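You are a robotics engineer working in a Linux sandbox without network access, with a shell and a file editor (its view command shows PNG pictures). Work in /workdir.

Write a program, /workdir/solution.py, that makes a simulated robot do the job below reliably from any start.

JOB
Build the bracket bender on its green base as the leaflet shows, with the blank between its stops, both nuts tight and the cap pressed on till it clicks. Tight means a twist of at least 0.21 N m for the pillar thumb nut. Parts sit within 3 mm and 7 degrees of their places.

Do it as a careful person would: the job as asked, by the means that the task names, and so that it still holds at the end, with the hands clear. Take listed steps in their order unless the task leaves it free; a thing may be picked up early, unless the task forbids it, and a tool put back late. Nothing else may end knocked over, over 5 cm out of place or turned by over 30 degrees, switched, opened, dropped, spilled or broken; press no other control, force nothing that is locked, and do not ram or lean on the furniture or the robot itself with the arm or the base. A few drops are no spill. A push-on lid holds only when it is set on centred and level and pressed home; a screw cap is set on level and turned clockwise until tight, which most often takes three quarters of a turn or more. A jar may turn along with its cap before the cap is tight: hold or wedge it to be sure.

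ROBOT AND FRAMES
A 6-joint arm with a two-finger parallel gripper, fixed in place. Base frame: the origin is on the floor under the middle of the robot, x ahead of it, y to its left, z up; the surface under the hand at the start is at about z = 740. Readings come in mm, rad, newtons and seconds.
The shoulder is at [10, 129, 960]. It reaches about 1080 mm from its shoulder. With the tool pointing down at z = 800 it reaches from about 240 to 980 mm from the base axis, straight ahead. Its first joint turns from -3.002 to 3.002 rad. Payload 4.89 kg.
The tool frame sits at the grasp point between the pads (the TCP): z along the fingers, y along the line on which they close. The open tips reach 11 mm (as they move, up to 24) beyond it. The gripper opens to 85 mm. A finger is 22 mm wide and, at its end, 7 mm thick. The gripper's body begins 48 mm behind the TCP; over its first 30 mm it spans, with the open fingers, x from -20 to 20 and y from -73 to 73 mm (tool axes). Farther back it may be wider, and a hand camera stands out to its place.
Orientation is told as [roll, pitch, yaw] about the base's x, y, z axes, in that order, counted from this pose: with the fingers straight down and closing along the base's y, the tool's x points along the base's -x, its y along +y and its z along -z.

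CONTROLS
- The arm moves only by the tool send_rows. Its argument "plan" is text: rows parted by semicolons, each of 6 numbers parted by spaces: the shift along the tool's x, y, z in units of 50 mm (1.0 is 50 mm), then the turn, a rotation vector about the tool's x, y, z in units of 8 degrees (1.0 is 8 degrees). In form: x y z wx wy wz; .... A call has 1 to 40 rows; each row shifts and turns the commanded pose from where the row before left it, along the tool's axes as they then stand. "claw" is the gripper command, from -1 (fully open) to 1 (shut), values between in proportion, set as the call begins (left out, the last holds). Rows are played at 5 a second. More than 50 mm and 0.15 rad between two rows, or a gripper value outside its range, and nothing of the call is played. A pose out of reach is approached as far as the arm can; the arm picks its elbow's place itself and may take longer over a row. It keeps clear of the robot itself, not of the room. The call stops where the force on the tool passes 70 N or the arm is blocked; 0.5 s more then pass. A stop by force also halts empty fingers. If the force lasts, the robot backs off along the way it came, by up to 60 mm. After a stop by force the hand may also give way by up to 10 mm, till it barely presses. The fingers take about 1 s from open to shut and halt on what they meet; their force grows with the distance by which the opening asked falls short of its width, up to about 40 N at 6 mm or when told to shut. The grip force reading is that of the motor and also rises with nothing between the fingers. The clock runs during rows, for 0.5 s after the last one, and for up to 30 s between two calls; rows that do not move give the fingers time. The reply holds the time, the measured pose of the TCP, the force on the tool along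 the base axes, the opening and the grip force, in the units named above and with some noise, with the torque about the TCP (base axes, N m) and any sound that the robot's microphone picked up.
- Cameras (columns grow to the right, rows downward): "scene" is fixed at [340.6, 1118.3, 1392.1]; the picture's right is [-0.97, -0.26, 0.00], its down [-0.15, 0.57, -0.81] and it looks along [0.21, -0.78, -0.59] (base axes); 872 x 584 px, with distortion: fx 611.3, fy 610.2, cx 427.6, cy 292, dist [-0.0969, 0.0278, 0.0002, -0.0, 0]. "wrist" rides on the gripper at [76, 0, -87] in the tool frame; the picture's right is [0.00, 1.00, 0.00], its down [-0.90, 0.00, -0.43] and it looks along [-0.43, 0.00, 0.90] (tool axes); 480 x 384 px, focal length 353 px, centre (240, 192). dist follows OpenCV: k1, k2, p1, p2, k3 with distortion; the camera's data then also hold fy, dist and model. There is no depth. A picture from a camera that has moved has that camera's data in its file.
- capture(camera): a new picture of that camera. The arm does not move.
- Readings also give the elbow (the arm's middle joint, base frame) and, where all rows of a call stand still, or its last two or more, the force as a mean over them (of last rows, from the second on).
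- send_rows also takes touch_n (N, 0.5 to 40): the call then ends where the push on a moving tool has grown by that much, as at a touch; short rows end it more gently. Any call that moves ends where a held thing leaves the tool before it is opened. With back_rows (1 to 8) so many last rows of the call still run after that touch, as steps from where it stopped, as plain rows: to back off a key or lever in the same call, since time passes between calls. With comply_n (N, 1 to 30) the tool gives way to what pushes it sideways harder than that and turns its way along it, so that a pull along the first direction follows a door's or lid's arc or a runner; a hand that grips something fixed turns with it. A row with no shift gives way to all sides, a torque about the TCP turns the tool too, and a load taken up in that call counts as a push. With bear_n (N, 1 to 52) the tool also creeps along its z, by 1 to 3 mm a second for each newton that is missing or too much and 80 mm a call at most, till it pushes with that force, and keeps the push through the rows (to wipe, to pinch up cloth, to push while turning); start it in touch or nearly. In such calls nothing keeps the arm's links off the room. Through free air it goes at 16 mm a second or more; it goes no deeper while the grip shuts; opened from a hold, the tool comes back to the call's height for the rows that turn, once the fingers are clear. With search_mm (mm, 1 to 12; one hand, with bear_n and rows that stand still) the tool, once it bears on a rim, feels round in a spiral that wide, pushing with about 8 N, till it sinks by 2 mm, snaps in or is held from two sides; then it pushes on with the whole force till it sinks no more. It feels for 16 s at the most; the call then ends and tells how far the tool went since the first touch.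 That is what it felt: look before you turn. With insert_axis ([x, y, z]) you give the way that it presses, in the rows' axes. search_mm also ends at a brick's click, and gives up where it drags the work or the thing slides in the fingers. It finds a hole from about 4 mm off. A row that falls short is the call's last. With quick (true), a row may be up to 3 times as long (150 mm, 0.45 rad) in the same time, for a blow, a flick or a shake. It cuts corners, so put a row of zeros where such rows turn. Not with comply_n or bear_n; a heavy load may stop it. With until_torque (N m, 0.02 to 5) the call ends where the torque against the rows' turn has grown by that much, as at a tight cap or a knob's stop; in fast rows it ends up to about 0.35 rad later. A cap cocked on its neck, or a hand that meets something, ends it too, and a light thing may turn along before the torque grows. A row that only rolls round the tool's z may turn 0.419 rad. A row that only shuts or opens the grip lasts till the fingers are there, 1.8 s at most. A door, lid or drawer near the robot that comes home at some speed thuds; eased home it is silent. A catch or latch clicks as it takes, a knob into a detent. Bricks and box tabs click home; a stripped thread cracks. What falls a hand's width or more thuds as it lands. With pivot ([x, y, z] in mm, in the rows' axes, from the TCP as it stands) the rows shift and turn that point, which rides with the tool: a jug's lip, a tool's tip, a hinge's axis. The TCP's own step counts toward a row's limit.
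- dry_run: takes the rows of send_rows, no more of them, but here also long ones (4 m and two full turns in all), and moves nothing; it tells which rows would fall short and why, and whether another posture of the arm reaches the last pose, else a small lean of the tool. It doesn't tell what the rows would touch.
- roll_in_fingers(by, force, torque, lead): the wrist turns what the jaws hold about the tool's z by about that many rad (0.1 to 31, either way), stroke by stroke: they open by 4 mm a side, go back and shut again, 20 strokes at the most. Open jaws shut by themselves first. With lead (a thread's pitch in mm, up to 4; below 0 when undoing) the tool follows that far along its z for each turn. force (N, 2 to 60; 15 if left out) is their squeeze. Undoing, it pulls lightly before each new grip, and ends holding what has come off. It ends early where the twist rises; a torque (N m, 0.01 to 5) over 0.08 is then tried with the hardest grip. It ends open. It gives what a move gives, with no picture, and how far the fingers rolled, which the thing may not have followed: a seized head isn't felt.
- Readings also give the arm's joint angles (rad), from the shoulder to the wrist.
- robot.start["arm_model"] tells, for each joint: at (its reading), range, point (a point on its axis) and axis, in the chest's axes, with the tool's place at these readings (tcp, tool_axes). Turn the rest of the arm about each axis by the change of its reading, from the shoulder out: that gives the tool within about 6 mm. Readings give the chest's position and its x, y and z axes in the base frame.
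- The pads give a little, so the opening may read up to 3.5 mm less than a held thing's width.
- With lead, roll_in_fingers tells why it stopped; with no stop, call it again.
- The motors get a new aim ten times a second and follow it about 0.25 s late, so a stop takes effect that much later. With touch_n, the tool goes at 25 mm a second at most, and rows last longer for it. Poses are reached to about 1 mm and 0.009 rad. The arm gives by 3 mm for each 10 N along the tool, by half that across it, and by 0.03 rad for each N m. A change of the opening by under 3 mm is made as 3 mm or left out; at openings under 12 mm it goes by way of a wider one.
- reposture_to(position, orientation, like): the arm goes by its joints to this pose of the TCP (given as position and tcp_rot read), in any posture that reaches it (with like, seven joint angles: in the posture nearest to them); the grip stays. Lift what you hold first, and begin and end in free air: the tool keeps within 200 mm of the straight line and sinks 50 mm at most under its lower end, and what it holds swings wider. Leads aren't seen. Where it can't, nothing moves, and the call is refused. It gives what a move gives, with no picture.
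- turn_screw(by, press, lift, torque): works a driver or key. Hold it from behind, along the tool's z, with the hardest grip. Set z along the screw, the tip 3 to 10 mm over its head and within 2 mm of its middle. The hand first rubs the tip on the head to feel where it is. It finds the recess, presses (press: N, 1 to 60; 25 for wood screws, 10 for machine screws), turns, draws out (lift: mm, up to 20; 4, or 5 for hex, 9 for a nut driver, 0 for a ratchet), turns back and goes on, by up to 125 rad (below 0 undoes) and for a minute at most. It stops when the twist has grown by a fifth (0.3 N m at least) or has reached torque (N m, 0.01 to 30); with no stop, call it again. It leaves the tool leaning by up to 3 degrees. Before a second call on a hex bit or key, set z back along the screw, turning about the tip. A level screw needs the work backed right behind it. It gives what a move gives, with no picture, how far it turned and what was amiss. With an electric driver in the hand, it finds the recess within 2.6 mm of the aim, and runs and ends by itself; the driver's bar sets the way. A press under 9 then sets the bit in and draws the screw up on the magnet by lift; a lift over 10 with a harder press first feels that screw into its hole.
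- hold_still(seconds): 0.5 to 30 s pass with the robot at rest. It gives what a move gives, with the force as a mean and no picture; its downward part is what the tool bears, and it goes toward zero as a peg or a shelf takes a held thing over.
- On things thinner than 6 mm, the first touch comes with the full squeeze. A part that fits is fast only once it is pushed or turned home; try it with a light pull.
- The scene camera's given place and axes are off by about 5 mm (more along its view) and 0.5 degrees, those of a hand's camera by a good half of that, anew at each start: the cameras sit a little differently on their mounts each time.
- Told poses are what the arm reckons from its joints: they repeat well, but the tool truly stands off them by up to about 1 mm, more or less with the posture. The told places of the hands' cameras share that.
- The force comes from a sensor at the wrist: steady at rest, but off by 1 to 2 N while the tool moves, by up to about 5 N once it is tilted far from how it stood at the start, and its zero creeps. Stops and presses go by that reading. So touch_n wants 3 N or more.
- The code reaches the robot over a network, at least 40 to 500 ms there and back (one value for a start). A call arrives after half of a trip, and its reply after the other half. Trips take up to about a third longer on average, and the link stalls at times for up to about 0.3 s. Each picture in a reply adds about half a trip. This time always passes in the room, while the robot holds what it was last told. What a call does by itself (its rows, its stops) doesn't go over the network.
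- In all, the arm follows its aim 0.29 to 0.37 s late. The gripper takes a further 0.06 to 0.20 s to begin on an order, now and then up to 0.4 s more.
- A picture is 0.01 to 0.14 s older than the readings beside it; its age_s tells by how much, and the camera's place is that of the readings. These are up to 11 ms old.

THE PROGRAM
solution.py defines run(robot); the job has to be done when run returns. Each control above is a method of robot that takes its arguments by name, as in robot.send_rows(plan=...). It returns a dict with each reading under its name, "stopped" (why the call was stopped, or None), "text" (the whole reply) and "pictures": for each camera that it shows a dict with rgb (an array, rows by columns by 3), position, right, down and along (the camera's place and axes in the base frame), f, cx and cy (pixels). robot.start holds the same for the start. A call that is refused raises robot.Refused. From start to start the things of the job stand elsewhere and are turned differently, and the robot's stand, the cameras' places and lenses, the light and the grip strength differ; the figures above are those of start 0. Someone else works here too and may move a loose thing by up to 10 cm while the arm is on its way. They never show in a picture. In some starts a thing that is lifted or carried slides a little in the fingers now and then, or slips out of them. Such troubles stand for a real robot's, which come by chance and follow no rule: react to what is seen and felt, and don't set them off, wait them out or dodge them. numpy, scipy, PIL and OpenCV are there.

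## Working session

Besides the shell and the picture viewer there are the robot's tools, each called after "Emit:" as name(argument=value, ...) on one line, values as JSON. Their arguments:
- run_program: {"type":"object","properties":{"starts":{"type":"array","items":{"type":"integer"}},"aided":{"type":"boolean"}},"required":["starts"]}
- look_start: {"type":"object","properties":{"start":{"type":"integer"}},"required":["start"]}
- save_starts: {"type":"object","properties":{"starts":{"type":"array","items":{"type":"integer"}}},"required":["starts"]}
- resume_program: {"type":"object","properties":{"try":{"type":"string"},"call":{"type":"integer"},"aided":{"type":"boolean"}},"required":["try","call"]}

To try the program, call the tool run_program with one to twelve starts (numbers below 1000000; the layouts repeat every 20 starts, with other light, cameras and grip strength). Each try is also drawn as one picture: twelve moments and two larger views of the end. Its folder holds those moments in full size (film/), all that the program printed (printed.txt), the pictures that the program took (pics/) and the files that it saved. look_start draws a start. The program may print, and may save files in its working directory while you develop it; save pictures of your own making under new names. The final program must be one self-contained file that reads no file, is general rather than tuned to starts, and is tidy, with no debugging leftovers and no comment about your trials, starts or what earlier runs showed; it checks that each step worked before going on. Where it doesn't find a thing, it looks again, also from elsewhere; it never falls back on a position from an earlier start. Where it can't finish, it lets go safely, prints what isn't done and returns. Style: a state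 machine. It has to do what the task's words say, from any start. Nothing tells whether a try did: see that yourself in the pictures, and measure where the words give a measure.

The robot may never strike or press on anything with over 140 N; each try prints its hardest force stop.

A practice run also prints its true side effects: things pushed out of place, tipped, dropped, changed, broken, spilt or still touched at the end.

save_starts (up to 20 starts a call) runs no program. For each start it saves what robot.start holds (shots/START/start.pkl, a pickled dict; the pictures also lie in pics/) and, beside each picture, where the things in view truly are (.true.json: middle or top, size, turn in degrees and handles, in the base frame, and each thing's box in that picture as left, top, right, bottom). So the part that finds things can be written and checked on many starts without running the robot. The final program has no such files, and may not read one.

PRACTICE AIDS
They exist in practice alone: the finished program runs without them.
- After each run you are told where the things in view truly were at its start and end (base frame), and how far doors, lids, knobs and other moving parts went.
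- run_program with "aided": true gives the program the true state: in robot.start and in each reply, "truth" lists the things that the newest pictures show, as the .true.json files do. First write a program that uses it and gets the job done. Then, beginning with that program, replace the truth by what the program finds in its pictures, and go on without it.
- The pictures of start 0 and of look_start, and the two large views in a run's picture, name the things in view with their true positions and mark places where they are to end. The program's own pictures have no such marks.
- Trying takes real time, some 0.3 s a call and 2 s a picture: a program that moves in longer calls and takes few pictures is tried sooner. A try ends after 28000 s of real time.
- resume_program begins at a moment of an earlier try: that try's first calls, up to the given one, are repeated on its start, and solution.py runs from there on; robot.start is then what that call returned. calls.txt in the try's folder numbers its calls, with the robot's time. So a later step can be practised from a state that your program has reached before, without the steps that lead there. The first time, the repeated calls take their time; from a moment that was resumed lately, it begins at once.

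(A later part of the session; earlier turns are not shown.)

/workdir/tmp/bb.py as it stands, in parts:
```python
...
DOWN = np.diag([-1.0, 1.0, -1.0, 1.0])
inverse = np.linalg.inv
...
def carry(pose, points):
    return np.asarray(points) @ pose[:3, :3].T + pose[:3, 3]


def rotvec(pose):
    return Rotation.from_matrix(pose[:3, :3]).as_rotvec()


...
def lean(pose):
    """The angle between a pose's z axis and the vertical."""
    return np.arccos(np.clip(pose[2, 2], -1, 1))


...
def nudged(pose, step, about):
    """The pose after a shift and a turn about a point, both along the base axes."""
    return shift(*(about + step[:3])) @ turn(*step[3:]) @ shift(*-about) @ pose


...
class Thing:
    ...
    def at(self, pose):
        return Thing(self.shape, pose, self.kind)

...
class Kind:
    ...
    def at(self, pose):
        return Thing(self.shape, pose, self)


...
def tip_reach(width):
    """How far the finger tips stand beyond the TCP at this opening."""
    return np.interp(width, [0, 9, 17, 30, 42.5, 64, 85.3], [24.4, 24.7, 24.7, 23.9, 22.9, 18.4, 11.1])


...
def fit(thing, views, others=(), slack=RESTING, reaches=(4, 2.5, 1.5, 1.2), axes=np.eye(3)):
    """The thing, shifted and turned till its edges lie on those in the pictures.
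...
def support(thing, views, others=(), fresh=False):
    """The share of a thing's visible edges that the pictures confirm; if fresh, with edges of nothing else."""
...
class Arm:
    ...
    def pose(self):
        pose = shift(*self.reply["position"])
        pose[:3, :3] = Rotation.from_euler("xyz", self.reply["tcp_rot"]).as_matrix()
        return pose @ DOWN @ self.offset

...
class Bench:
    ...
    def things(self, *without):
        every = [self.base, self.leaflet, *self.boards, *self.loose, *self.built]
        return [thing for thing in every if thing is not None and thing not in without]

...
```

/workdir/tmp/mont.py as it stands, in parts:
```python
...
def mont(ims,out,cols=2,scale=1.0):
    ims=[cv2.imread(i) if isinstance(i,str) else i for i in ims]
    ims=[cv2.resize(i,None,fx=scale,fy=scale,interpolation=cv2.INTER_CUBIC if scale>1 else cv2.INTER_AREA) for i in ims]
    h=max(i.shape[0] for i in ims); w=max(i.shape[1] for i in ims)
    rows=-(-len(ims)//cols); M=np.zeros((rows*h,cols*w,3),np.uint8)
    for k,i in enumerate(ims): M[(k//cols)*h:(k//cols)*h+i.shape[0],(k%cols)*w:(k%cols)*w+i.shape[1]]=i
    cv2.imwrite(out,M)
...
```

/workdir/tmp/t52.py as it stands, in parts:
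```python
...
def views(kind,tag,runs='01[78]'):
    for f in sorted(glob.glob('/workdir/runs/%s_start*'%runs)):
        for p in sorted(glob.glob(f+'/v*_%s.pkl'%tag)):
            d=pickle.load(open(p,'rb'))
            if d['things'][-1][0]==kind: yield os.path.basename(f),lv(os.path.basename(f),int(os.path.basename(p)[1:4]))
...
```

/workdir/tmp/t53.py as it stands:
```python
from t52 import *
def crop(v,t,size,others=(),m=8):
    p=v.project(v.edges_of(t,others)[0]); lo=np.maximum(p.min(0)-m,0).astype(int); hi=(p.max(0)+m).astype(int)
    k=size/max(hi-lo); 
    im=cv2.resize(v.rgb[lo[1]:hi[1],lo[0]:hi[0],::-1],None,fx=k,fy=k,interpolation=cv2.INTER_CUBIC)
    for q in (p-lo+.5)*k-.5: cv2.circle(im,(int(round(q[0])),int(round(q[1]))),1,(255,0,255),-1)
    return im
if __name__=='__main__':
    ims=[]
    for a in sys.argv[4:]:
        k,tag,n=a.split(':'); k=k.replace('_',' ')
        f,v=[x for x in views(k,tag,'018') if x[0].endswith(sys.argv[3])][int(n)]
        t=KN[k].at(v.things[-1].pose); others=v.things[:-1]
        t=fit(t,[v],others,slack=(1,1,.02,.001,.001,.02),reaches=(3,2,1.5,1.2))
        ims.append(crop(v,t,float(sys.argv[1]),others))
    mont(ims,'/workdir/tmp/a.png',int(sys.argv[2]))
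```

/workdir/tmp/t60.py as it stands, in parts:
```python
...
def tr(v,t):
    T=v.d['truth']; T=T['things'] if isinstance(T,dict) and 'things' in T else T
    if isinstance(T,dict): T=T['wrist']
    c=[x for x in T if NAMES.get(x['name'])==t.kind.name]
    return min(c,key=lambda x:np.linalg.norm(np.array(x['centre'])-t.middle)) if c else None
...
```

```bash
cd /workdir/tmp; cat > t62.py <<'E'
from t60 import *
from t53 import crop
def free(held,v):
    axes=v.tool[:3,:3]; out=[]
    for z,s in itertools.product((0,2.5,5),(0,0.06,0.12,0.2)):
        g=carry(v.tool,[0,0,tip_reach(56)-7]); side=np.sign(((held.middle-g)@axes)[0])
        t=held.at(nudged(held.pose,np.r_[0,0,-z,-side*s*axes[:,1]],g))
        t=fit(t,[v],slack=(2,.3,3,.002,.1,.004),reaches=(6,4,2.5,1.5,1.2),axes=axes); out.append((support(t,[v]),t))
    return max(out,key=lambda p:p[0])
if __name__=='__main__':
  ims=[]
  for f,v in views(sys.argv[1],'load','01[89]'):
    if lean(v.tool@DOWN)>.1: continue
    h=v.things[-1]; axes=v.tool[:3,:3]; s,t=free(h,v); x=v.d.get('truth') and tr(v,h); bs=x and tr(v,v.things[0])
    print(f[1:3],f[-2:],'%.2f'%s,((t.middle-h.middle)@axes).round(1),np.degrees(rotvec(inverse(v.tool)@t.pose@inverse(h.pose)@v.tool))[1].round(1),
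          *((((np.array(x['centre'])-h.middle-(np.array(bs['centre'])-v.things[0].middle if bs else 0))@axes).round(1),x['tilt']) if x else ()))
    if f in ('019_start93','018_start76') and len(ims)<4: ims.append(crop(v,t,700))
  mont(ims,'/workdir/tmp/a.png',4) if ims else 0
E
python t62.py die
```

```text
18 60 0.50 [-0.2 -0.8  1.6] -2.3
18 61 0.46 [-0.7 -0.2  2. ] 1.6
18 62 0.53 [ 0.5 -0.2  0.4] -0.2
18 64 0.48 [ 0.7 -0.1  1.9] -1.0
18 66 0.51 [0.1 0.4 1.3] -0.4
18 67 0.55 [ 1.2  0.2 -1.8] -0.3
18 71 0.54 [ 1.1 -0.4  0.2] -0.1
18 72 0.54 [ 0.2 -0.7  1.2] -1.1
18 74 0.44 [-0.4 -0.9  2.1] -5.4
18 75 0.50 [-0.7 -0.   0.4] -0.6
18 76 0.47 [ 0.3 -1.  -0.2] -1.5
18 76 0.47 [-1.8 -0.5  3.5] 3.5
18 76 0.38 [ 1.5 -0.9 -0. ] 0.7
18 79 0.57 [-0.  -0.1  2.2] -1.8
19 62 0.54 [0.2 0.  1.3] -0.3 [ 0.  -0.7  1.4] 0
19 67 0.59 [-0.5  0.1  6.6] -10.8 [-0.5  0.8  6.8] 11
19 72 0.53 [ 0.2 -0.6  1.4] -1.3 [-0.  -0.5  1. ] 2
19 76 0.48 [-0.2 -1.1  2. ] -6.8 [ 0.2 -1.8 -0.4] 6
19 76 0.48 [ 0.  -0.9  3.6] -3.8 [ 0.8 -1.9  2. ] 4
19 83 0.52 [-0.5 -0.1  0.4] -0.3 [-0.3 -0.6  1.2] 0
19 85 0.50 [0.  0.1 5.2] -4.4 [2.  0.7 2.6] 3
19 88 0.39 [-0.1 -0.4 -1.2] 0.4 [-0.7 -0.5 -0.7] 1
19 89 0.51 [-0.3 -0.5 -1.3] -0.1 [-0.4 -0.9 -1.6] 1
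19 90 0.46 [ 0.6 -0.2  0.6] -1.9 [ 1.  -1.  -0.4] 1
19 93 0.50 [ 0.8 -0.1  3.1] -2.2 [ 3.  -0.2 -0.4] 1
19 93 0.44 [-0.8  0.1  6.9] -14.4 [ 14.3 -89.5   5.3] 14
19 93 0.56 [ 0.5 -0.3  0.4] -0.2 [ -2.9 -90.4  -0.4] 0
19 93 0.55 [-0.1  0.2 -0.2] -0.2 [ 13.6 -89.3  -0.9] 0
19 98 0.45 [ 1.1 -0.1  0.1] -0.4 [ 1.1  0.7 -0.2] 0
```

```bash
cd /workdir; wc -l src/*.py; cat src/00_head.py src/05_dev.py src/50_arm.py
```

```text
    75 src/00_head.py
    68 src/05_dev.py
   221 src/10_shapes.py
   121 src/20_kit.py
   122 src/30_view.py
   276 src/40_find.py
   141 src/50_arm.py
   256 src/60_bench.py
   208 src/70_grips.py
   506 src/80_build.py
  1994 total
"""Builds the bracket bender as its leaflet shows.

Units are mm, rad and N. A pose is a 4 x 4 matrix in the robot's base frame.
Things are found by laying the edges of their drawings over the pictures.
"""
import collections
import copy
import functools
import itertools

import cv2
import numpy as np
from scipy.optimize import least_squares
from scipy.spatial.transform import Rotation

cv2.setNumThreads(1)

# ---------------------------------------------------------------- geometry

UP = np.array([0.0, 0.0, 1.0])
DOWN = np.diag([-1.0, 1.0, -1.0, 1.0])
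inverse = np.linalg.inv


def shift(x=0.0, y=0.0, z=0.0):
    pose = np.eye(4)
    pose[:3, 3] = x, y, z
    return pose


def turn(x=0.0, y=0.0, z=0.0):
    """The pose of a turn by this rotation vector."""
    pose = np.eye(4)
    pose[:3, :3] = cv2.Rodrigues(np.array([x, y, z], float))[0]
    return pose


def carry(pose, points):
    return np.asarray(points) @ pose[:3, :3].T + pose[:3, 3]


def rotvec(pose):
    return Rotation.from_matrix(pose[:3, :3]).as_rotvec()


def unit(v):
    return v / (np.linalg.norm(v, axis=-1, keepdims=True) + 1e-12)


def wrap(angle, period=2 * np.pi):
    return (angle + period / 2) % period - period / 2


def heading(pose, axis=0):
    return np.arctan2(pose[1, axis], pose[0, axis])


def lean(pose):
    """The angle between a pose's z axis and the vertical."""
    return np.arccos(np.clip(pose[2, 2], -1, 1))


def apart(a, b):
    """The level distance between two poses."""
    return np.linalg.norm(a[:2, 3] - b[:2, 3])


def nudged(pose, step, about):
    """The pose after a shift and a turn about a point, both along the base axes."""
    return shift(*(about + step[:3])) @ turn(*step[3:]) @ shift(*-about) @ pose


def hand_down(x, y, z, yaw=0.0):
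    return shift(x, y, z) @ turn(z=yaw) @ DOWN

import os, time, pickle, traceback  # dev
np.set_printoptions(precision=2, suppress=True, linewidth=200)  # dev
LOG = {"file": None, "n": 0, "calls": 0}  # dev
def log(*a):  # dev
    line = " ".join("%.2f" % x if isinstance(x, (float, np.floating)) else str(x) for x in a)  # dev
    (LOG["file"].write(line + "\n"), LOG["file"].flush()) if LOG["file"] else print(line)  # dev
def ps(t):  # dev
    p = t.pose  # dev
    return '%s (%.1f %.1f %.1f) L%.1f Y%.1f' % (t.kind.name if t.kind else '', *t.middle, np.degrees(lean(p)), np.degrees(heading(p, 0 if abs(p[2, 2]) > .9 else 2)))  # dev
def dp(a, b):  # dev
    d = inverse(a) @ b  # dev
    return '(%.2f %.2f %.2f | %.1f %.1f %.1f)' % (*d[:3, 3], *np.degrees(rotvec(d)))  # dev
def keep(name, view, things, **more):  # dev
    if LOG["file"]:  # dev
        LOG["n"] += 1  # dev
        d = dict(jpg=cv2.imencode(".png", view.rgb)[1], lens=view.lens, pose=view.pose, tool=view.tool, screens=[s.pose for s in view.screens], things=[(t.kind.name, t.pose) for t in things], truth=LOG.get("truth"), **more)  # dev
        pickle.dump(d, open("v%03d_%s.pkl" % (LOG["n"], name), "wb"))  # dev
        log("  [v%03d %s]" % (LOG["n"], name))  # dev
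def plain(x):  # dev
    if isinstance(x, Thing): return ("T", x.kind.name, x.pose, id(x))  # dev
    if isinstance(x, Kind): return ("K", x.name)  # dev
    if isinstance(x, Grip): return ("G", tuple(x))  # dev
    if isinstance(x, Step): return ("S", STEPS.index(x))  # dev
    if isinstance(x, list): return ("L", [plain(v) for v in x])  # dev
    if isinstance(x, dict): return ("D", [(plain(k), v) for k, v in x.items()])  # dev
    return ("V", x)  # dev
def unplain(x, memo):  # dev
    kinds = {k.name: k for k in globals().values() if isinstance(k, Kind)}  # dev
    if x[0] == "T": return memo.setdefault(x[3], kinds[x[1]].at(shift(*x[2][:3, 3]) @ turn(*rotvec(x[2]))))  # dev
    if x[0] == "K": return kinds[x[1]]  # dev
    if x[0] == "G": return Grip(*x[1])  # dev
    if x[0] == "S": return STEPS[x[1]]  # dev
    if x[0] == "L": return [unplain(v, memo) for v in x[1]]  # dev
    if x[0] == "D": return {unplain(k, memo): v for k, v in x[1]}  # dev
    return x[1]  # dev
def snapshot(builder, state):  # dev
    skip = ("robot", "arm", "bench", "planner")  # dev
    d = [{k: plain(v) for k, v in vars(o).items() if k not in skip} for o in (builder, builder.bench)] + [{"offset": plain(builder.arm.offset)}]  # dev
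    with open("states.pkl", "ab") as f: pickle.dump((LOG["calls"], state.__name__, d), f)  # dev
def restore(robot):  # dev
    LOG["file"] = open("log.txt", "w")  # dev
    for name in ("send_rows", "capture", "dry_run", "roll_in_fingers", "hold_still"):  # dev
        def counted(f=getattr(robot, name), name=name, **k):  # dev
            LOG["calls"] += 1  # dev
            r = f(**k)  # dev
            if name == "capture": LOG["truth"] = r.get("truth")  # dev
            with open("calls.pkl", "ab") as out: pickle.dump((LOG["calls"], name, k, {a: (b if a != "pictures" else {c: {e: g for e, g in d.items() if e != "rgb"} for c, d in b.items()}) for a, b in r.items() if a != "truth"}), out)  # dev
            if name != "capture" and name != "dry_run":  # dev
                with open("replies.txt", "a") as out: out.write("%d %s %s\n   %s\n" % (LOG["calls"], name, {a: (b if a != "plan" else b.count(";") + 1) for a, b in k.items()}, r["text"].split("truth")[0].replace("\n", " | ")[:900]))  # dev
            return r  # dev
        setattr(robot, name, counted)  # dev
    if RESUME:  # dev
        folder, call, name = RESUME  # dev
        first = pickle.load(open("/workdir/runs/%s/first.pkl" % folder, "rb"))  # dev
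        for k in first: robot.start.setdefault(k, first[k])  # dev
        with open("/workdir/runs/%s/states.pkl" % folder, "rb") as f:  # dev
            while True:  # dev
                n, state, d = pickle.load(f)  # dev
                if n == call and state == name: break  # dev
        builder, memo = Builder(robot), {}  # dev
        LOG["calls"] = call  # dev
        for o, dd in zip((builder, builder.bench, builder.arm), d):  # dev
            for k, v in dd.items(): setattr(o, k, unplain(v, memo))  # dev
        builder.arm.aim = builder.arm.pose  # dev
        if isinstance(builder.studied, list): builder.studied = {k: 0.7 for k in builder.studied}  # dev
    pickle.dump({k: v for k, v in robot.start.items() if k != "pictures"}, open("first.pkl", "wb"))  # dev
    if RESUME: return builder, getattr(builder, name)  # dev
RESUME = None  # dev

# ---------------------------------------------------------------- the arm

GIVE = 0.33  # how far the arm gives for each newton
BODY = 290.0  # the radius round the shoulder that the hand keeps out of


class Trouble(Exception):
    """A step that did not work."""


class Arm:
    """Moves the tool from pose to pose, and knows which poses it can take."""

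    def __init__(self, robot):
        self.robot, self.reply = robot, robot.start
        self.shoulder = np.add(robot.start["chest position"], robot.start["arm_model"]["point"][0])
        self.offset = np.eye(4)  # from the told tool frame to the one between the pads
        self.aim = self.pose  # where the rows so far have sent the tool
        self.heard = ""

    @property
    def pose(self):
        pose = shift(*self.reply["position"])
        pose[:3, :3] = Rotation.from_euler("xyz", self.reply["tcp_rot"]).as_matrix()
        return pose @ DOWN @ self.offset

    @property
    def width(self):
        return self.reply["width"]

    def posture(self, pose):
        """For a pose of the tool: the arm's bearing, its stretch, the wrist's roll and the wrist's corners."""
        wrist = carry(pose, [0, 0, -242])
        x, y, _ = wrist - self.shoulder
        bearing = np.arctan2(y, x) - np.arcsin(min(1, 134 / np.hypot(x, y)))
        side = np.array([-np.sin(bearing), np.cos(bearing), 0])
        forward = unit(np.cross(pose[:3, 2], side))
        corners = np.array([wrist, wrist - 100 * forward, wrist - 100 * forward - 134 * side])
        roll = np.arctan2(forward @ pose[:3, 1], -forward @ pose[:3, 0])
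        return bearing, np.linalg.norm(corners[2] - self.shoulder), roll, corners

    def reaches(self, pose):
        _, stretch, roll, corners = self.posture(pose)
        return 260 < stretch < 808 and abs(roll) < 2.85 and self.clears_body(corners[0], pose[:3, 3])

    def clears_body(self, *points):
        return all(np.hypot(*(point - self.shoulder)[:2]) > BODY for point in points)

    def between(self, start, goal):
        """The poses on the way to a goal; the hand rolls the way that the wrist's range allows."""
        ends = []
        for pose in (start, goal):
            swing = unit(np.cross(pose[:3, 2], UP)) * lean(pose @ DOWN)
            yaw, bearing = heading(turn(*-swing) @ pose @ DOWN), self.posture(pose)[0]
            ends.append(np.r_[pose[:3, 3], swing, bearing + wrap(yaw - bearing)])
        change = ends[1] - ends[0]
        angle = np.linalg.norm(change[3:6]) + abs(change[6])
        count = int(max(np.linalg.norm(change[:3]) / 40, angle / 0.14)) + 1
        return [shift(*q[:3]) @ turn(*q[3:6]) @ turn(z=q[6]) @ DOWN for q in np.linspace(*ends, count + 1)[1:]]

    def rows(self, poses):
        told = [pose @ inverse(self.offset) for pose in [self.aim, *poses]]
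        steps = [inverse(a) @ b for a, b in zip(told, told[1:])]
        return ";".join(" ".join(f"{v:.5f}" for v in [*step[:3, 3] / 50, *rotvec(step) / np.radians(8)])
                        for step in steps)

    def route(self, goals):
        poses = [self.aim]
        for goal in goals:
            poses += self.between(poses[-1], goal)
        return poses[1:]

    def can(self, *goals):
        """Whether a dry run takes the tool down to each of these poses in turn."""
        poses = self.route([shift(z=up) @ goal for goal in goals for up in (120, 0, 120)])
        reply = self.robot.dry_run(plan=self.rows(poses[::-(1 + len(poses) // 40)][::-1]))
        log("  dry", reply["text"][:150]) if "would fall short" in reply else 0  # dev
        return "would fall short" not in reply

    def call(self, control, **arguments):
        """Calls a control; tells why it stopped, or None."""
        self.reply = getattr(self.robot, control)(**arguments)
        self.aim = self.pose
        self.heard += self.reply.get("heard") or ""
        log("  HEARD", self.reply["heard"], self.reply["stopped"]) if self.reply.get("heard") else 0  # dev
        return self.reply["stopped"]

    def play(self, poses, **options):
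        """Sends the rows that lead through these poses; tells why the arm stopped early, or None."""
        for first in range(0, len(poses), 40):
            piece = poses[first:first + 40]
            if self.call("send_rows", plan=self.rows(piece), **options):
                break
            if self.miss(piece[-1]) < 12:
                self.aim = piece[-1]
        return self.reply["stopped"]

    def miss(self, pose):
        """How far the tool is from a pose, its turn counted at the hand's length."""
        error = inverse(self.pose) @ pose
        return max(np.linalg.norm(error[:3, 3]), 150 * np.linalg.norm(rotvec(error)))

    def go(self, *goals, width=None, exact=True):
        """Moves through free air. An exact move ends with a step long enough for the motors to take up its aim."""
        poses = self.route(goals) + ([shift(z=5) @ goals[-1] @ turn(z=0.04)] + [goals[-1]] * 4 if exact else [])
        stopped = self.play(poses, **({} if width is None else claw(width)))
        if stopped or self.miss(goals[-1]) > 7:
            self.aim = self.pose
            if not stopped or "blocked" in stopped:
                passed = poses[:np.argmin([self.miss(pose) for pose in poses])]
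                self.play(self.route(passed[:-4:-1] or [self.aim]))
            raise Trouble(f"the arm did not arrive ({(stopped or 'out of reach').split(';')[0]})")

    def creep(self, goal, force, step=1.2, way=UP):
        """Comes to a pose along an axis in short rows; tells whether a touch of this force ended the move."""
        length = way @ (self.aim - goal)[:3, 3]
        rests = np.linspace(length, 0, 1 + max(1, int(abs(length) / step)))[1:]
        touched = bool(self.play([shift(*rest * way) @ goal for rest in rests], touch_n=force))
        on_line = shift(*way * (way @ (self.pose - goal)[:3, 3])) @ goal
        if touched and "changed" in self.reply["stopped"] and self.miss(on_line) < 7:
            self.aim = on_line
        return touched

    def bear(self, force, seconds=1, **options):
        """Pushes straight down with this force, then eases off where the tool got to."""
        stopped = self.call("send_rows", plan=self.rows([self.aim] * 5 * seconds), bear_n=force,
                            insert_axis=list(-self.aim[2, :3]), **options)
        log("  bear", self.reply["ft_force"], {k: v for k, v in self.reply.items() if k in ("heard", "stopped", "the tool went since the first touch")})  # dev
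        here = self.pose
        if not stopped:
            self.aim = shift(*-GIVE * np.array(self.reply["ft_force"])) @ here
        self.play([here])

    def set_width(self, width):
        self.play([self.aim], **claw(width))


def claw(width):
    return {"claw": float(np.clip(1 - width / 42.5, -1, 1))}
```

```bash
cd /workdir; cat src/80_build.py
```

```text
# ---------------------------------------------------------------- the job

TWIST, PITCH = 0.3, 1.25  # of the thumb nuts
TRIES = 14  # the troubles and detours that one step may take
DISTURBS = {DIE: DOWEL, BLANK: STOP, SEAT: BLANK, SPRING: BLANK, BUSH: PLATE}  # what a mishap with a part may move
PLAY = {PLATE: 1.9, BLANK: 2.5}  # how far the parts that nothing centres may lie off their places
STAND = {NUT: 11, CAP: 8.5}  # how high over their places these come to rest by themselves


def clicked(sounds):
    return "click" in sounds or "snap" in sounds


class Builder:
    """The state machine. Each state does one thing, checks it and returns the next state."""

    def __init__(self, robot):
        self.robot, self.arm = robot, Arm(robot)
        self.bench = Bench(self.arm)
        self.planner = Planner(self.bench)
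        self.todo, self.troubles, self.hunts, self.redone = list(STEPS), 0, 0, 0
        self.part = self.grip = self.load = self.slant = self.landing = None
        self.ready, self.studied, self.taken, self.suspect = False, {}, False, None

    @property
    def step(self):
        return self.todo[0]

    def run(self, state):
        while state:
            log("%s t=%.0f cpu=%.0f call=%d" % (state.__name__.upper(), self.arm.reply["time_s"], time.process_time(), LOG["calls"]), *([self.step.kind.name, self.step.x] if self.todo else []))  # dev
            snapshot(self, state)  # dev
            try:
                state = state()
            except (Trouble, self.robot.Refused) as trouble:
                print(f"{state.__name__}: {trouble}"[:110])
                log("TROUBLE", trouble)  # dev
                self.troubles += 1
                after = {self.set_aside: self.withdraw, self.withdraw: None}
                state = after.get(state, self.recover if self.troubles < TRIES else self.give_up)
            except Exception as e:  # dev
                log(traceback.format_exc())  # dev
                print("CRASH", repr(e)[:80])  # dev
                return  # dev

    # Getting to know the bench

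    def find_base(self):
        bench = self.bench
        if self.troubles:
            self.arm.go(turn(z=0.4 * (-1) ** self.troubles) @ hand_down(420, 0, TABLE_Z + 420))
        views = [bench.picture("scene"), bench.picture()]
        seeds = patches(BASE, views, (500, 150), 750, 1)
        bench.boards = patches(DIE_BOARD, views, seeds[0].middle, 520, 2) if seeds else []
        if len(bench.boards) < 2:
            raise Trouble("the base and the two boards are not in sight")
        bench.base = seeds[0]
        view = bench.look(bench.base.pose[:3, 3], 440)
        for seed in patches(BASE, [view], bench.base.middle, 250, 1):
            bench.base = fit(slide(seed, [view], (16, 16, 0, 0, 0, 0.08)), [view], slack=(20, 20, 5, 0.02, 0.02, 0.5))
        if support(bench.base, [view]) < 0.4:
            raise Trouble("the green patch is not the base")
        return self.find_boards

    def find_boards(self):
        kinds = [DIE_BOARD, PUNCH_BOARD]
        for board in self.bench.boards:
            if not self.bench.seek_board(board, kinds):
                raise Trouble("a patch of wood is not one of the boards")
            kinds.remove(board.kind)
        return self.find_leaflet

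    def find_leaflet(self):
        bench, back = self.bench, self.bench.backward()
        ahead = np.array([np.cos(back), np.sin(back), 0])
        bench.leaflet = next(laid(LEAFLET, LEAFLET.rests[0], bench.table + 2, [0]))
        upright = bench.leaflet.pose
        bench.leaflet.pose = shift(*bench.base.middle[:2] + 220 * ahead[:2]) @ turn(z=back) @ upright
        view = bench.look(bench.leaflet.middle, 480, back, 0.25 * np.cross(ahead, UP)[:2])
        view.explain(bench.things(bench.leaflet), [])
        choices = [LEAFLET.at(turn(z=back + yaw) @ upright) for yaw in spread(-0.3, 0.3, 0.03)]
        for seed in itertools.islice(Relief([view], bench.leaflet.middle, 400, 3.5).peaks(choices), 1):
            leaflet = fit(slide(seed, [view], (10, 10, 0, 0, 0, 0.04)), [view])
            log("  leaflet", ps(leaflet), support(leaflet, [view]), apart(leaflet.pose, bench.leaflet.pose))  # dev
            if support(leaflet, [view]) > 0.3 and apart(leaflet.pose, bench.leaflet.pose) < 120:
                bench.leaflet = leaflet
        return self.adjust_camera

    def adjust_camera(self):
        bench, back = self.bench, self.bench.backward()
        ahead, left = turn(z=back)[:2, :2].T
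        views = [bench.look(bench.base.pose[:3, 3], distance, back + yaw, swing) for distance, yaw, swing in (
            (240, 0, (0, 0)), (240, 1.4, (0, 0)), (240, -1.4, (0, 0)), (240, 0, 0.4 * ahead), (240, 0, -0.4 * ahead),
            (240, 0, 0.35 * left), (340, 0, (0, 0)))]
        found = calibrate(views, bench.base)
        offset = found and pads_offset(views)
        if offset is None:
            raise Trouble("the base and the fingers are not clear in the pictures")
        bench.correction, bench.base = found
        self.arm.offset, self.arm.aim = self.arm.offset @ offset, self.arm.aim @ offset
        bench.table = bench.base.pose[2, 3] + BASE.shape.low[2]
        log("  base", ps(bench.base), bench.table)  # dev
        return self.find_parts

    def find_parts(self):
        for board in self.bench.boards:
            self.bench.scan(board.middle, [home[0] for home in HOMES[board.kind]])
        self.ready, self.troubles = True, 0
        return self.choose

    def hunt(self):
        """Looks for parts whose places are not known: where one was last, then all over the bench."""
        bench = self.bench
        home = next(board for board in bench.boards if any(entry[0] is self.step.kind for entry in HOMES[board.kind]))
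        front = bench.base.middle - 220 * turn(z=bench.backward())[:3, 0]
        places = [home.middle, bench.base.middle, front, *(board.middle for board in bench.boards if board is not home)]
        places = ([] if self.part is None else [self.part.middle]) + places
        rounds, number = divmod(self.hunts, len(places))
        if rounds > 1:
            return self.give_up
        self.hunts += 1
        doubtful = bench.scan(places[number], [step.kind for step in self.todo], twist=0.8 * rounds)
        if all(part.kind is not self.step.kind for part in bench.loose):
            bench.venture([guess for guess in doubtful if guess[0].kind is self.step.kind])
        return self.choose

    # One part

    def choose(self):
        """Picks the part for the next step, and a grip on it."""
        if not self.todo or self.troubles >= TRIES:
            return self.give_up if self.todo else self.finish
        parts = [part for part in self.bench.loose if part.kind is self.step.kind]
        if not parts or self.hunts < 2 and len(parts) < sum(step.kind is self.step.kind for step in self.todo):
            return self.hunt
        if self.suspect and not any(self.bench.base.near(part.middle, 5) for part in self.bench.loose):
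            return self.audit
        for self.part in sorted(parts, key=lambda part: (round(lean(part.pose)), apart(part.pose, self.bench.base.pose))):
            if self.part not in self.studied and (self.troubles or lean(self.part.pose) > 0.02):
                return self.study
            plan = self.planner.plan(self.part, self.step)
            if plan:
                self.grip, self.load, self.slant = plan
                return self.aim
        self.bench.loose.remove(self.part)
        raise Trouble(f"there is no room to grip the {self.part.kind.name}")

    def study(self):
        """Takes a close look at a part that may lie or lean."""
        bench, part = self.bench, self.part
        views, others = bench.look_round(part.middle), bench.things(part)
        guesses = [settle(guess, views, others) for guess in (part, *bench.rivals(part))]
        for g, s in guesses: log("   rival", ps(g), s)  # dev
        seen = polish(max(guesses, key=lambda guess: guess[1])[0], views, others)
        self.studied[part] = verdict(seen, views, others)
        log("  study", ps(seen), self.studied[part])  # dev
        [keep("study", v, others + [seen]) for v in views]  # dev
        if self.studied[part] < 0.3:
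            bench.loose.remove(part)
            raise Trouble(f"the {part.kind.name} is not where it was")
        part.pose = seen.pose
        return self.choose

    def aim(self):
        """Looks at the part from just over its grip, and moves the grip to where the part really is."""
        bench, part, grip = self.bench, self.part, self.grip
        bench.travel(grip.tool @ shift(z=-60), width=min(85, grip.opening + 30))
        view, others = bench.picture(), bench.things(part)
        seen = fit(part, [view], others, slack=(5, 5, 0.05, 0.001, 0.001, 0.2), reaches=(6, 4, 2.5, 1.5, 1.2))
        score = verdict(seen, [view], others)
        log("  aim", ps(seen), score, dp(part.pose, seen.pose))  # dev
        keep("aim", view, others + [seen])  # dev
        if score < min(0.35, 0.65 * self.studied.get(part, 1)):
            bench.loose.remove(part)
            raise Trouble(f"the {part.kind.name} is not where it was")
        change = seen.pose @ inverse(part.pose)
        self.grip, part.pose = grip._replace(tool=change @ grip.tool), seen.pose
        return self.take

    def take(self):
        arm, bench, part, (tool, width, opening, _) = self.arm, self.bench, self.part, self.grip
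        arm.go(tool @ shift(z=-min(55, 8 + 2 * part.shape.size)), width=opening)
        bench.loose.remove(part)
        growth = tip_reach(width) - tip_reach(opening)
        scant = part.hull[:, 2].max() - carry(tool, [0, 0, tip_reach(width)])[2] < 2
        if arm.creep(tool @ shift(z=(growth + 3) * scant), 6, 2.5, tool[:3, 2]):
            log("  floor", dp(tool, arm.pose))  # dev
            if (inverse(tool) @ arm.pose)[2, 3] < -2.5:
                raise Trouble(f"the fingers met something beside the {part.kind.name}")
            arm.play([arm.aim @ shift(z=-growth - 3.4), arm.aim @ shift(z=-growth - 0.4)])
        elif scant:
            arm.play([tool])
        log("  at", dp(tool, arm.pose), arm.width)  # dev
        x, _, z = (inverse(arm.pose) @ tool)[:3, 3]
        arm.set_width(0)
        log("  shut", arm.width, arm.reply["grip_force"], arm.reply["ft_force"])  # dev
        if not self.well_gripped():
            raise Trouble(f"the fingers did not shut on the {part.kind.name}")
        bench.load, self.taken = self.load.at(shift(x, 0, z) @ self.load.pose), True
        if arm.creep(shift(z=21) @ arm.aim, 25, 3):
            raise Trouble(f"the {part.kind.name} does not come up")
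        log("  lifted", arm.width, arm.reply["ft_force"], arm.reply["ft_torque"])  # dev
        return self.bring if self.slant is None else self.park

    def holding(self):
        return self.bench.load is not None and self.arm.width > 1

    def well_gripped(self):
        squash = 8 if self.step.kind in (SPRING, CAP) else 4
        return -squash < self.arm.width - self.grip.width < 1.5

    def see_load(self, view):
        """Checks in a picture that the part is in the hand, and how it has sunk or swung there; returns the swing."""
        bench, held, axes = self.bench, self.bench.carried(), view.tool[:3, :3]
        if not self.holding():
            raise Trouble(f"the {held.kind.name} has left the fingers")
        large, lower = held.shape.size > LARGE, held.at(shift(z=-5) @ held.pose)
        sunk = slide(lower, [view], (0, 0, 6, 0, 0, 0))
        swung = slide(lower, [view], (0, 0, 6, 0, 0.15 if large else 0.35, 0), axes=axes)
        tried = [(fit(guess, [view], slack=(x, 0.1, z, 0.002, swing, 0.002), reaches=(2, 1.5, 1.2), axes=axes), doubt)
                 for guess, x, z, swing, doubt in ((held, 0.3, 0.02, 0.002, 0), (sunk, 0.05, 2, 0.002, 0.08),
                                                   (swung, 0.05, 2, 0.1, 0.16))]
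        best = max(tried, key=lambda pair: support(pair[0], [view]) - pair[1] / (4 if large else 1))[0]
        for t, _ in tried: log("  load", "*" if t is best else " ", support(t, [view]), (t.middle - held.middle) @ axes, np.degrees(rotvec(inverse(view.tool) @ t.pose @ inverse(held.pose) @ view.tool)), self.arm.width)  # dev
        keep("load", view, bench.things() + [held])  # dev
        bench.load = held.at(inverse(view.tool) @ best.pose)
        return np.linalg.norm(rotvec(best.pose @ inverse(held.pose)))

    def see_base(self, views, part):
        """Fits the base with all that is built on it, then the part that guides the present one, to close pictures."""
        bench = self.bench
        stack, others = bench.stack(part), bench.things(bench.base, *bench.built) + [part]
        slack = (0.7, 0.7, 0.05, 0.0003, 0.0003, 0.004)
        near, far = (fit(guess, views, others, slack, (2.5, 2, 1.5, 1.2))
                     for guess in (stack, slide(stack, views, (8, 8, 0, 0, 0, 0.05), others)))
        score, seen = max((support(near, views, others), near), (support(far, views, others) - 0.15, far),
                          key=lambda pair: pair[0])
        log("  stack", support(near, views, others), dp(stack.pose, near.pose), "far", support(far, views, others), dp(stack.pose, far.pose))  # dev
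        if score < 0.4:
            raise Trouble("the base is not where it was")
        bench.move_base(seen.pose)
        for guide in (thing for thing in bench.built if thing.kind is self.step.on and thing is not part):
            others = bench.things(guide) + [part]
            seen = fit(guide, views, others, slack)
            log("  guide", guide.kind.name, support(seen, views, others), dp(guide.pose, seen.pose))  # dev
            if support(seen, views, others) > 0.12:
                guide.pose = seen.pose

    def put_down(self):
        """Sets the part down on free table, at the planned lean or else as it can be done, and lets go of it."""
        arm, bench, width = self.arm, self.bench, max(self.arm.width, self.grip.width)
        for looked in (False, True):
            ways = [(slant, 3) for slant in (self.slant or 0.0, *bench.load.kind.rests)]
            ways.append((lean(DOWN @ bench.load.pose), 30))
            landing = next(filter(None, (self.planner.parking(bench.load, width, *way) for way in ways)), None)
            if landing is None:
                raise Trouble("there is no free table")
            (tool, short), rest = landing, bench.load.at(landing[0] @ bench.load.pose)
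            above = shift(z=short + 20) @ tool
            bench.travel(above) if arm.miss(above) > 40 else arm.go(above)
            if not looked:
                self.see_load(bench.picture())
        touched = arm.creep(shift(z=short - 5) @ tool, 3, 0.8)
        log("  parked", touched, ps(rest), short, (arm.pose - tool)[:3, 3], arm.reply["ft_force"])  # dev
        arm.set_width(min(85, width + 14))
        self.part, bench.load, self.taken = rest, None, False
        bench.loose.append(rest)
        arm.go(arm.aim @ shift(z=-50), exact=False)

    def park(self):
        """Puts the part where it can be gripped better."""
        self.put_down()
        self.troubles += 1
        return self.choose

    def bring(self):
        """Takes the part over its place and looks at both."""
        bench, step = self.bench, self.step
        landing = self.planner.fitting(bench.load, self.grip.width, step)
        if landing is None:
            return self.park
        tool, short = landing
        bench.travel(shift(z=step.entry - step.z + 15) @ tool)
        view = bench.picture()
        if self.see_load(view) > 0.08 or not self.well_gripped():
            return self.park
        self.see_base([view], bench.carried())
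        place = min(self.planner.places(step), key=lambda pose: abs(pose - tool @ bench.load.pose)[:3, :3].sum())
        landing = self.planner.landing(bench.load, self.grip.width, [place], self.planner.spare(step))
        if landing is None:
            raise Trouble(f"the {step.kind.name} has slid too far in the fingers")
        self.part, self.landing = bench.load.at(place), landing
        return self.insert

    def insert(self):
        """Lowers the part into its place, and feels for the way where it sticks."""
        arm, kind, (tool, short) = self.arm, self.step.kind, self.landing
        depth, rest = self.step.entry - self.step.z, STAND.get(kind, short + 2.5)
        arm.heard = ""
        arm.go(shift(z=depth + 13) @ tool)
        touched = arm.creep(shift(z=depth + 3) @ tool, 6, 2.5)
        log("  start", touched, dp(arm.aim, arm.pose))  # dev
        if not touched:
            arm.aim = arm.pose
            touched = arm.creep(shift(z=short or -2.5) @ tool, 8)
        log("  bottom", touched, (arm.pose - tool)[:3, 3], short, arm.reply["ft_force"])  # dev
        if touched and self.holding() and (arm.pose - tool)[2, 3] > (depth - 3 if kind in PLAY else rest):
            arm.bear(11, search_mm=4)
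            log("  SEARCH", (arm.pose - tool)[:3, 3])  # dev
        highest = depth - 3 if kind in (SEAT, SPRING, WASHER) else min(depth - 3, rest + 3.5)
        if not self.holding() or (arm.pose - tool)[2, 3] > highest:
            raise Trouble(f"the {kind.name} does not go in")
        if kind is NUT and not touched:
            raise Trouble("the nut has missed its thread")
        return self.screw if kind is NUT else self.release

    def screw(self):
        """Runs the nut down its thread till the twist rises."""
        arm, rolled = self.arm, 0.0
        self.bench.load = None
        while rolled < 70:
            stopped = arm.call("roll_in_fingers", by=20, force=15, torque=TWIST, lead=PITCH)
            rolled += max(arm.reply["fingers rolled"], 1)
            log("  roll", arm.pose[:3, 3], arm.width, rolled, stopped, arm.reply["strokes"])  # dev
            if stopped and "twist" in stopped:
                return self.try_nut
            if stopped:
                break
        raise Trouble("the nut does not run tight")

    def try_nut(self):
        """Measures the twist that the nut holds against a slow turn."""
        arm = self.arm
        arm.set_width(0)
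        start, before = arm.aim, arm.reply["ft_torque"][2]
        stopped = arm.play([start @ turn(z=0.012 * k) for k in range(1, 41)], until_torque=0.25)
        log("  try", stopped, arm.width, before, arm.reply["ft_torque"], dp(start, arm.pose))  # dev
        arm.set_width(self.grip.width + 10)
        if not stopped:
            return self.screw
        arm.go(shift(z=45) @ arm.aim, exact=False)
        return self.check

    def press(self):
        """Pushes the cap home with the shut finger tips."""
        arm = self.arm
        top = carry(self.planner.places(self.step)[0], [0, 0, CAP.height + tip_reach(0)])
        top = hand_down(*top, heading(arm.aim @ DOWN))
        arm.go(shift(z=25) @ top, width=0)
        touched = arm.creep(shift(z=-3) @ top, 6)
        log("  cap top", touched, (arm.pose - top)[:3, 3])  # dev
        for force in (15, 25, 35):
            if touched and not clicked(arm.heard):
                arm.bear(force, 2)
                log("  cap pressed", force, arm.heard, (arm.pose - top)[:3, 3])  # dev
        arm.go(shift(z=30) @ top, exact=False)
        if not clicked(arm.heard):
            raise Trouble("the cap did not click")
        return self.check

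    def release(self):
        self.arm.set_width(self.grip.width + 7)
        self.bench.load = None
        self.arm.go(self.arm.aim @ shift(z=-45), exact=False)
        return self.press if self.step.kind is CAP else self.check

    def judge(self, step, views):
        """A step's part as the pictures show it, in its place or stuck near it, and whether it is in its place."""
        others, kind = self.bench.things(), step.kind
        place = kind.at(self.planner.places(step)[0])
        play = 1.0 if kind in PLAY else 0.3

        def fitted(guess, rise, tilt):
            guess = fit(guess, views, others, slack=(play, play, rise, tilt, tilt, 0.02))
            return verdict(guess, views, others), guess

        low, level = fitted(place, 0.3, 0.002)
        if kind in PLAY:
            score, slid = fitted(slide(place, views, (5, 5, 0, 0, 0, 0.05), others), 0.3, 0.002)
            low, level = (score, slid) if score > low + 0.08 else (low, level)
        above = slide(place.at(shift(z=22) @ place.pose), views, (0, 0, 22, 0, 0, 0), others)
        high, raised = max((fitted(guess, 3, 0.05) for guess in (level, above)), key=lambda pair: pair[0])
        off = np.linalg.norm((level.hull - place.hull)[:, :2], axis=1).max()
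        log("  check", kind.name, low, dp(place.pose, level.pose), "off", off, "raised", high, dp(place.pose, raised.pose), (raised.hull - place.hull)[:, 2].max())  # dev
        [keep("check", v, others + [level]) for v in views]  # dev
        if high > max(0.4, low + 0.06) and (raised.hull - place.hull)[:, 2].max() > 3.8:
            return raised, False
        if low < 0.35:
            return None, False
        return level.at(shift(z=(place.middle - level.middle)[2]) @ level.pose), off < PLAY.get(kind, np.inf)

    def check(self):
        """Looks whether the part sits in its place, and from two sides if the first picture leaves a doubt."""
        arm, bench = self.arm, self.bench
        tool, width = shift(z=15) @ arm.aim, min(85, self.grip.width + 40)
        arm.go(tool, width=width if bench.room(tool, width) > 3 else None)
        views = [bench.picture()]
        self.see_base(views, self.part)
        part, seated = self.judge(self.step, views)
        if not seated:
            views = bench.look_round(self.part.middle)
            self.see_base(views, self.part)
            part, seated = self.judge(self.step, views)
        if not seated:
            raise Trouble(f"the {self.step.kind.name} is not in its place")
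        return self.tick_off(part)

    def tick_off(self, part):
        self.bench.built.insert(STEPS.index(self.todo.pop(0)), part)
        self.part, self.taken, self.troubles, self.hunts = None, False, 0, 0
        self.suspect = BLANK if self.suspect is BLANK else None
        return self.choose

    # Trouble and the end

    def recover(self):
        """Gets the hand clear after a step that did not work; a part that it still holds gets another try."""
        arm, bench = self.arm, self.bench
        self.studied = {}
        if not self.ready:
            return self.find_base
        if self.taken and self.redone < 4:
            self.suspect = DISTURBS.get(self.step.kind)
        if self.holding() and not arm.creep(shift(z=self.clearance()) @ arm.aim, 20, 4) and self.holding():
            bench.seek_base()
            return self.bring if self.slant is None and self.troubles % 2 and self.step.kind is not DIE else self.park
        if bench.load is not None:
            self.part, bench.load = bench.carried(), None
        self.clear_hand()
        self.hunts = 0
        return self.review if self.taken else self.choose

    def clearance(self):
        """How far the hand has to rise for a part in it to come off the pillars."""
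        return max(5, self.bench.base.hull[:, 2].max() + 10 - self.bench.carried().hull[:, 2].min())

    def clear_hand(self):
        arm = self.arm
        if arm.width > 1 and arm.reply["grip_force"] > 5:
            arm.set_width(min(85, arm.width + 7))
        arm.go(arm.aim @ shift(z=-np.clip(self.bench.table + 200 - arm.aim[2, 3], 5, 45)), exact=False)

    def review(self):
        """Looks whether the base has been moved, and whether a part that was let go is in its place after all."""
        bench, step = self.bench, self.step
        bench.seek_base()
        part, seated = self.judge(step, bench.look_round(step.kind.at(self.planner.places(step)[0]).middle))
        if part is not None and step.kind in (NUT, CAP) and (inverse(bench.base.pose) @ part.pose)[2, 3] < step.z + 10:
            self.part = part
            return self.press if step.kind is CAP else self.regrip
        if seated:
            return self.tick_off(part)
        if part is not None:
            bench.loose.append(part)
        self.taken = False
        return self.choose

    def audit(self):
        """Looks whether the parts that a mishap may have moved are in their places; else their steps are done again."""
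        bench, kind, self.suspect = self.bench, self.suspect, None
        for step, part in list(zip((step for step in STEPS if step not in self.todo), bench.built)):
            if step.kind is kind:
                views, number = bench.look_round(part.middle), bench.built.index(part)
                self.see_base(views, part)
                bench.built.remove(part)
                seen, seated = self.judge(step, views)
                if seated:
                    bench.built.insert(number, seen)
                else:
                    print(f"audit: the {kind.name} is no longer in its place")
                    self.redone += 1
                    self.todo = sorted([step, *self.todo], key=STEPS.index)
                    bench.loose += [seen] if seen else []
        return self.choose

    def regrip(self):
        """Sets the open fingers round a nut that is on its thread."""
        for self.grip, _ in self.planner.grips(self.part, side_grips(self.part, 0))[:1]:
            self.bench.travel(shift(z=35) @ self.grip.tool, width=self.grip.opening)
            if not self.arm.creep(self.grip.tool, 6, 2.5):
                return self.screw
        raise Trouble("the fingers do not get round the nut")

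    def give_up(self):
        print("Not done:", ", ".join(step.kind.name for step in self.todo))
        return self.set_aside if self.holding() else self.withdraw

    def set_aside(self):
        self.arm.creep(shift(z=self.clearance()) @ self.arm.aim, 20, 4)
        self.put_down()
        return self.withdraw

    def withdraw(self):
        self.clear_hand()

    def finish(self):
        self.arm.go(shift(z=80) @ self.arm.aim, exact=False)
        print("The bender is built: both nuts are tight and the cap has clicked.")


def run(robot):
    resumed = restore(robot)  # dev
    if resumed: return resumed[0].run(resumed[1])  # dev
    builder = Builder(robot)
    builder.run(builder.find_base)
```

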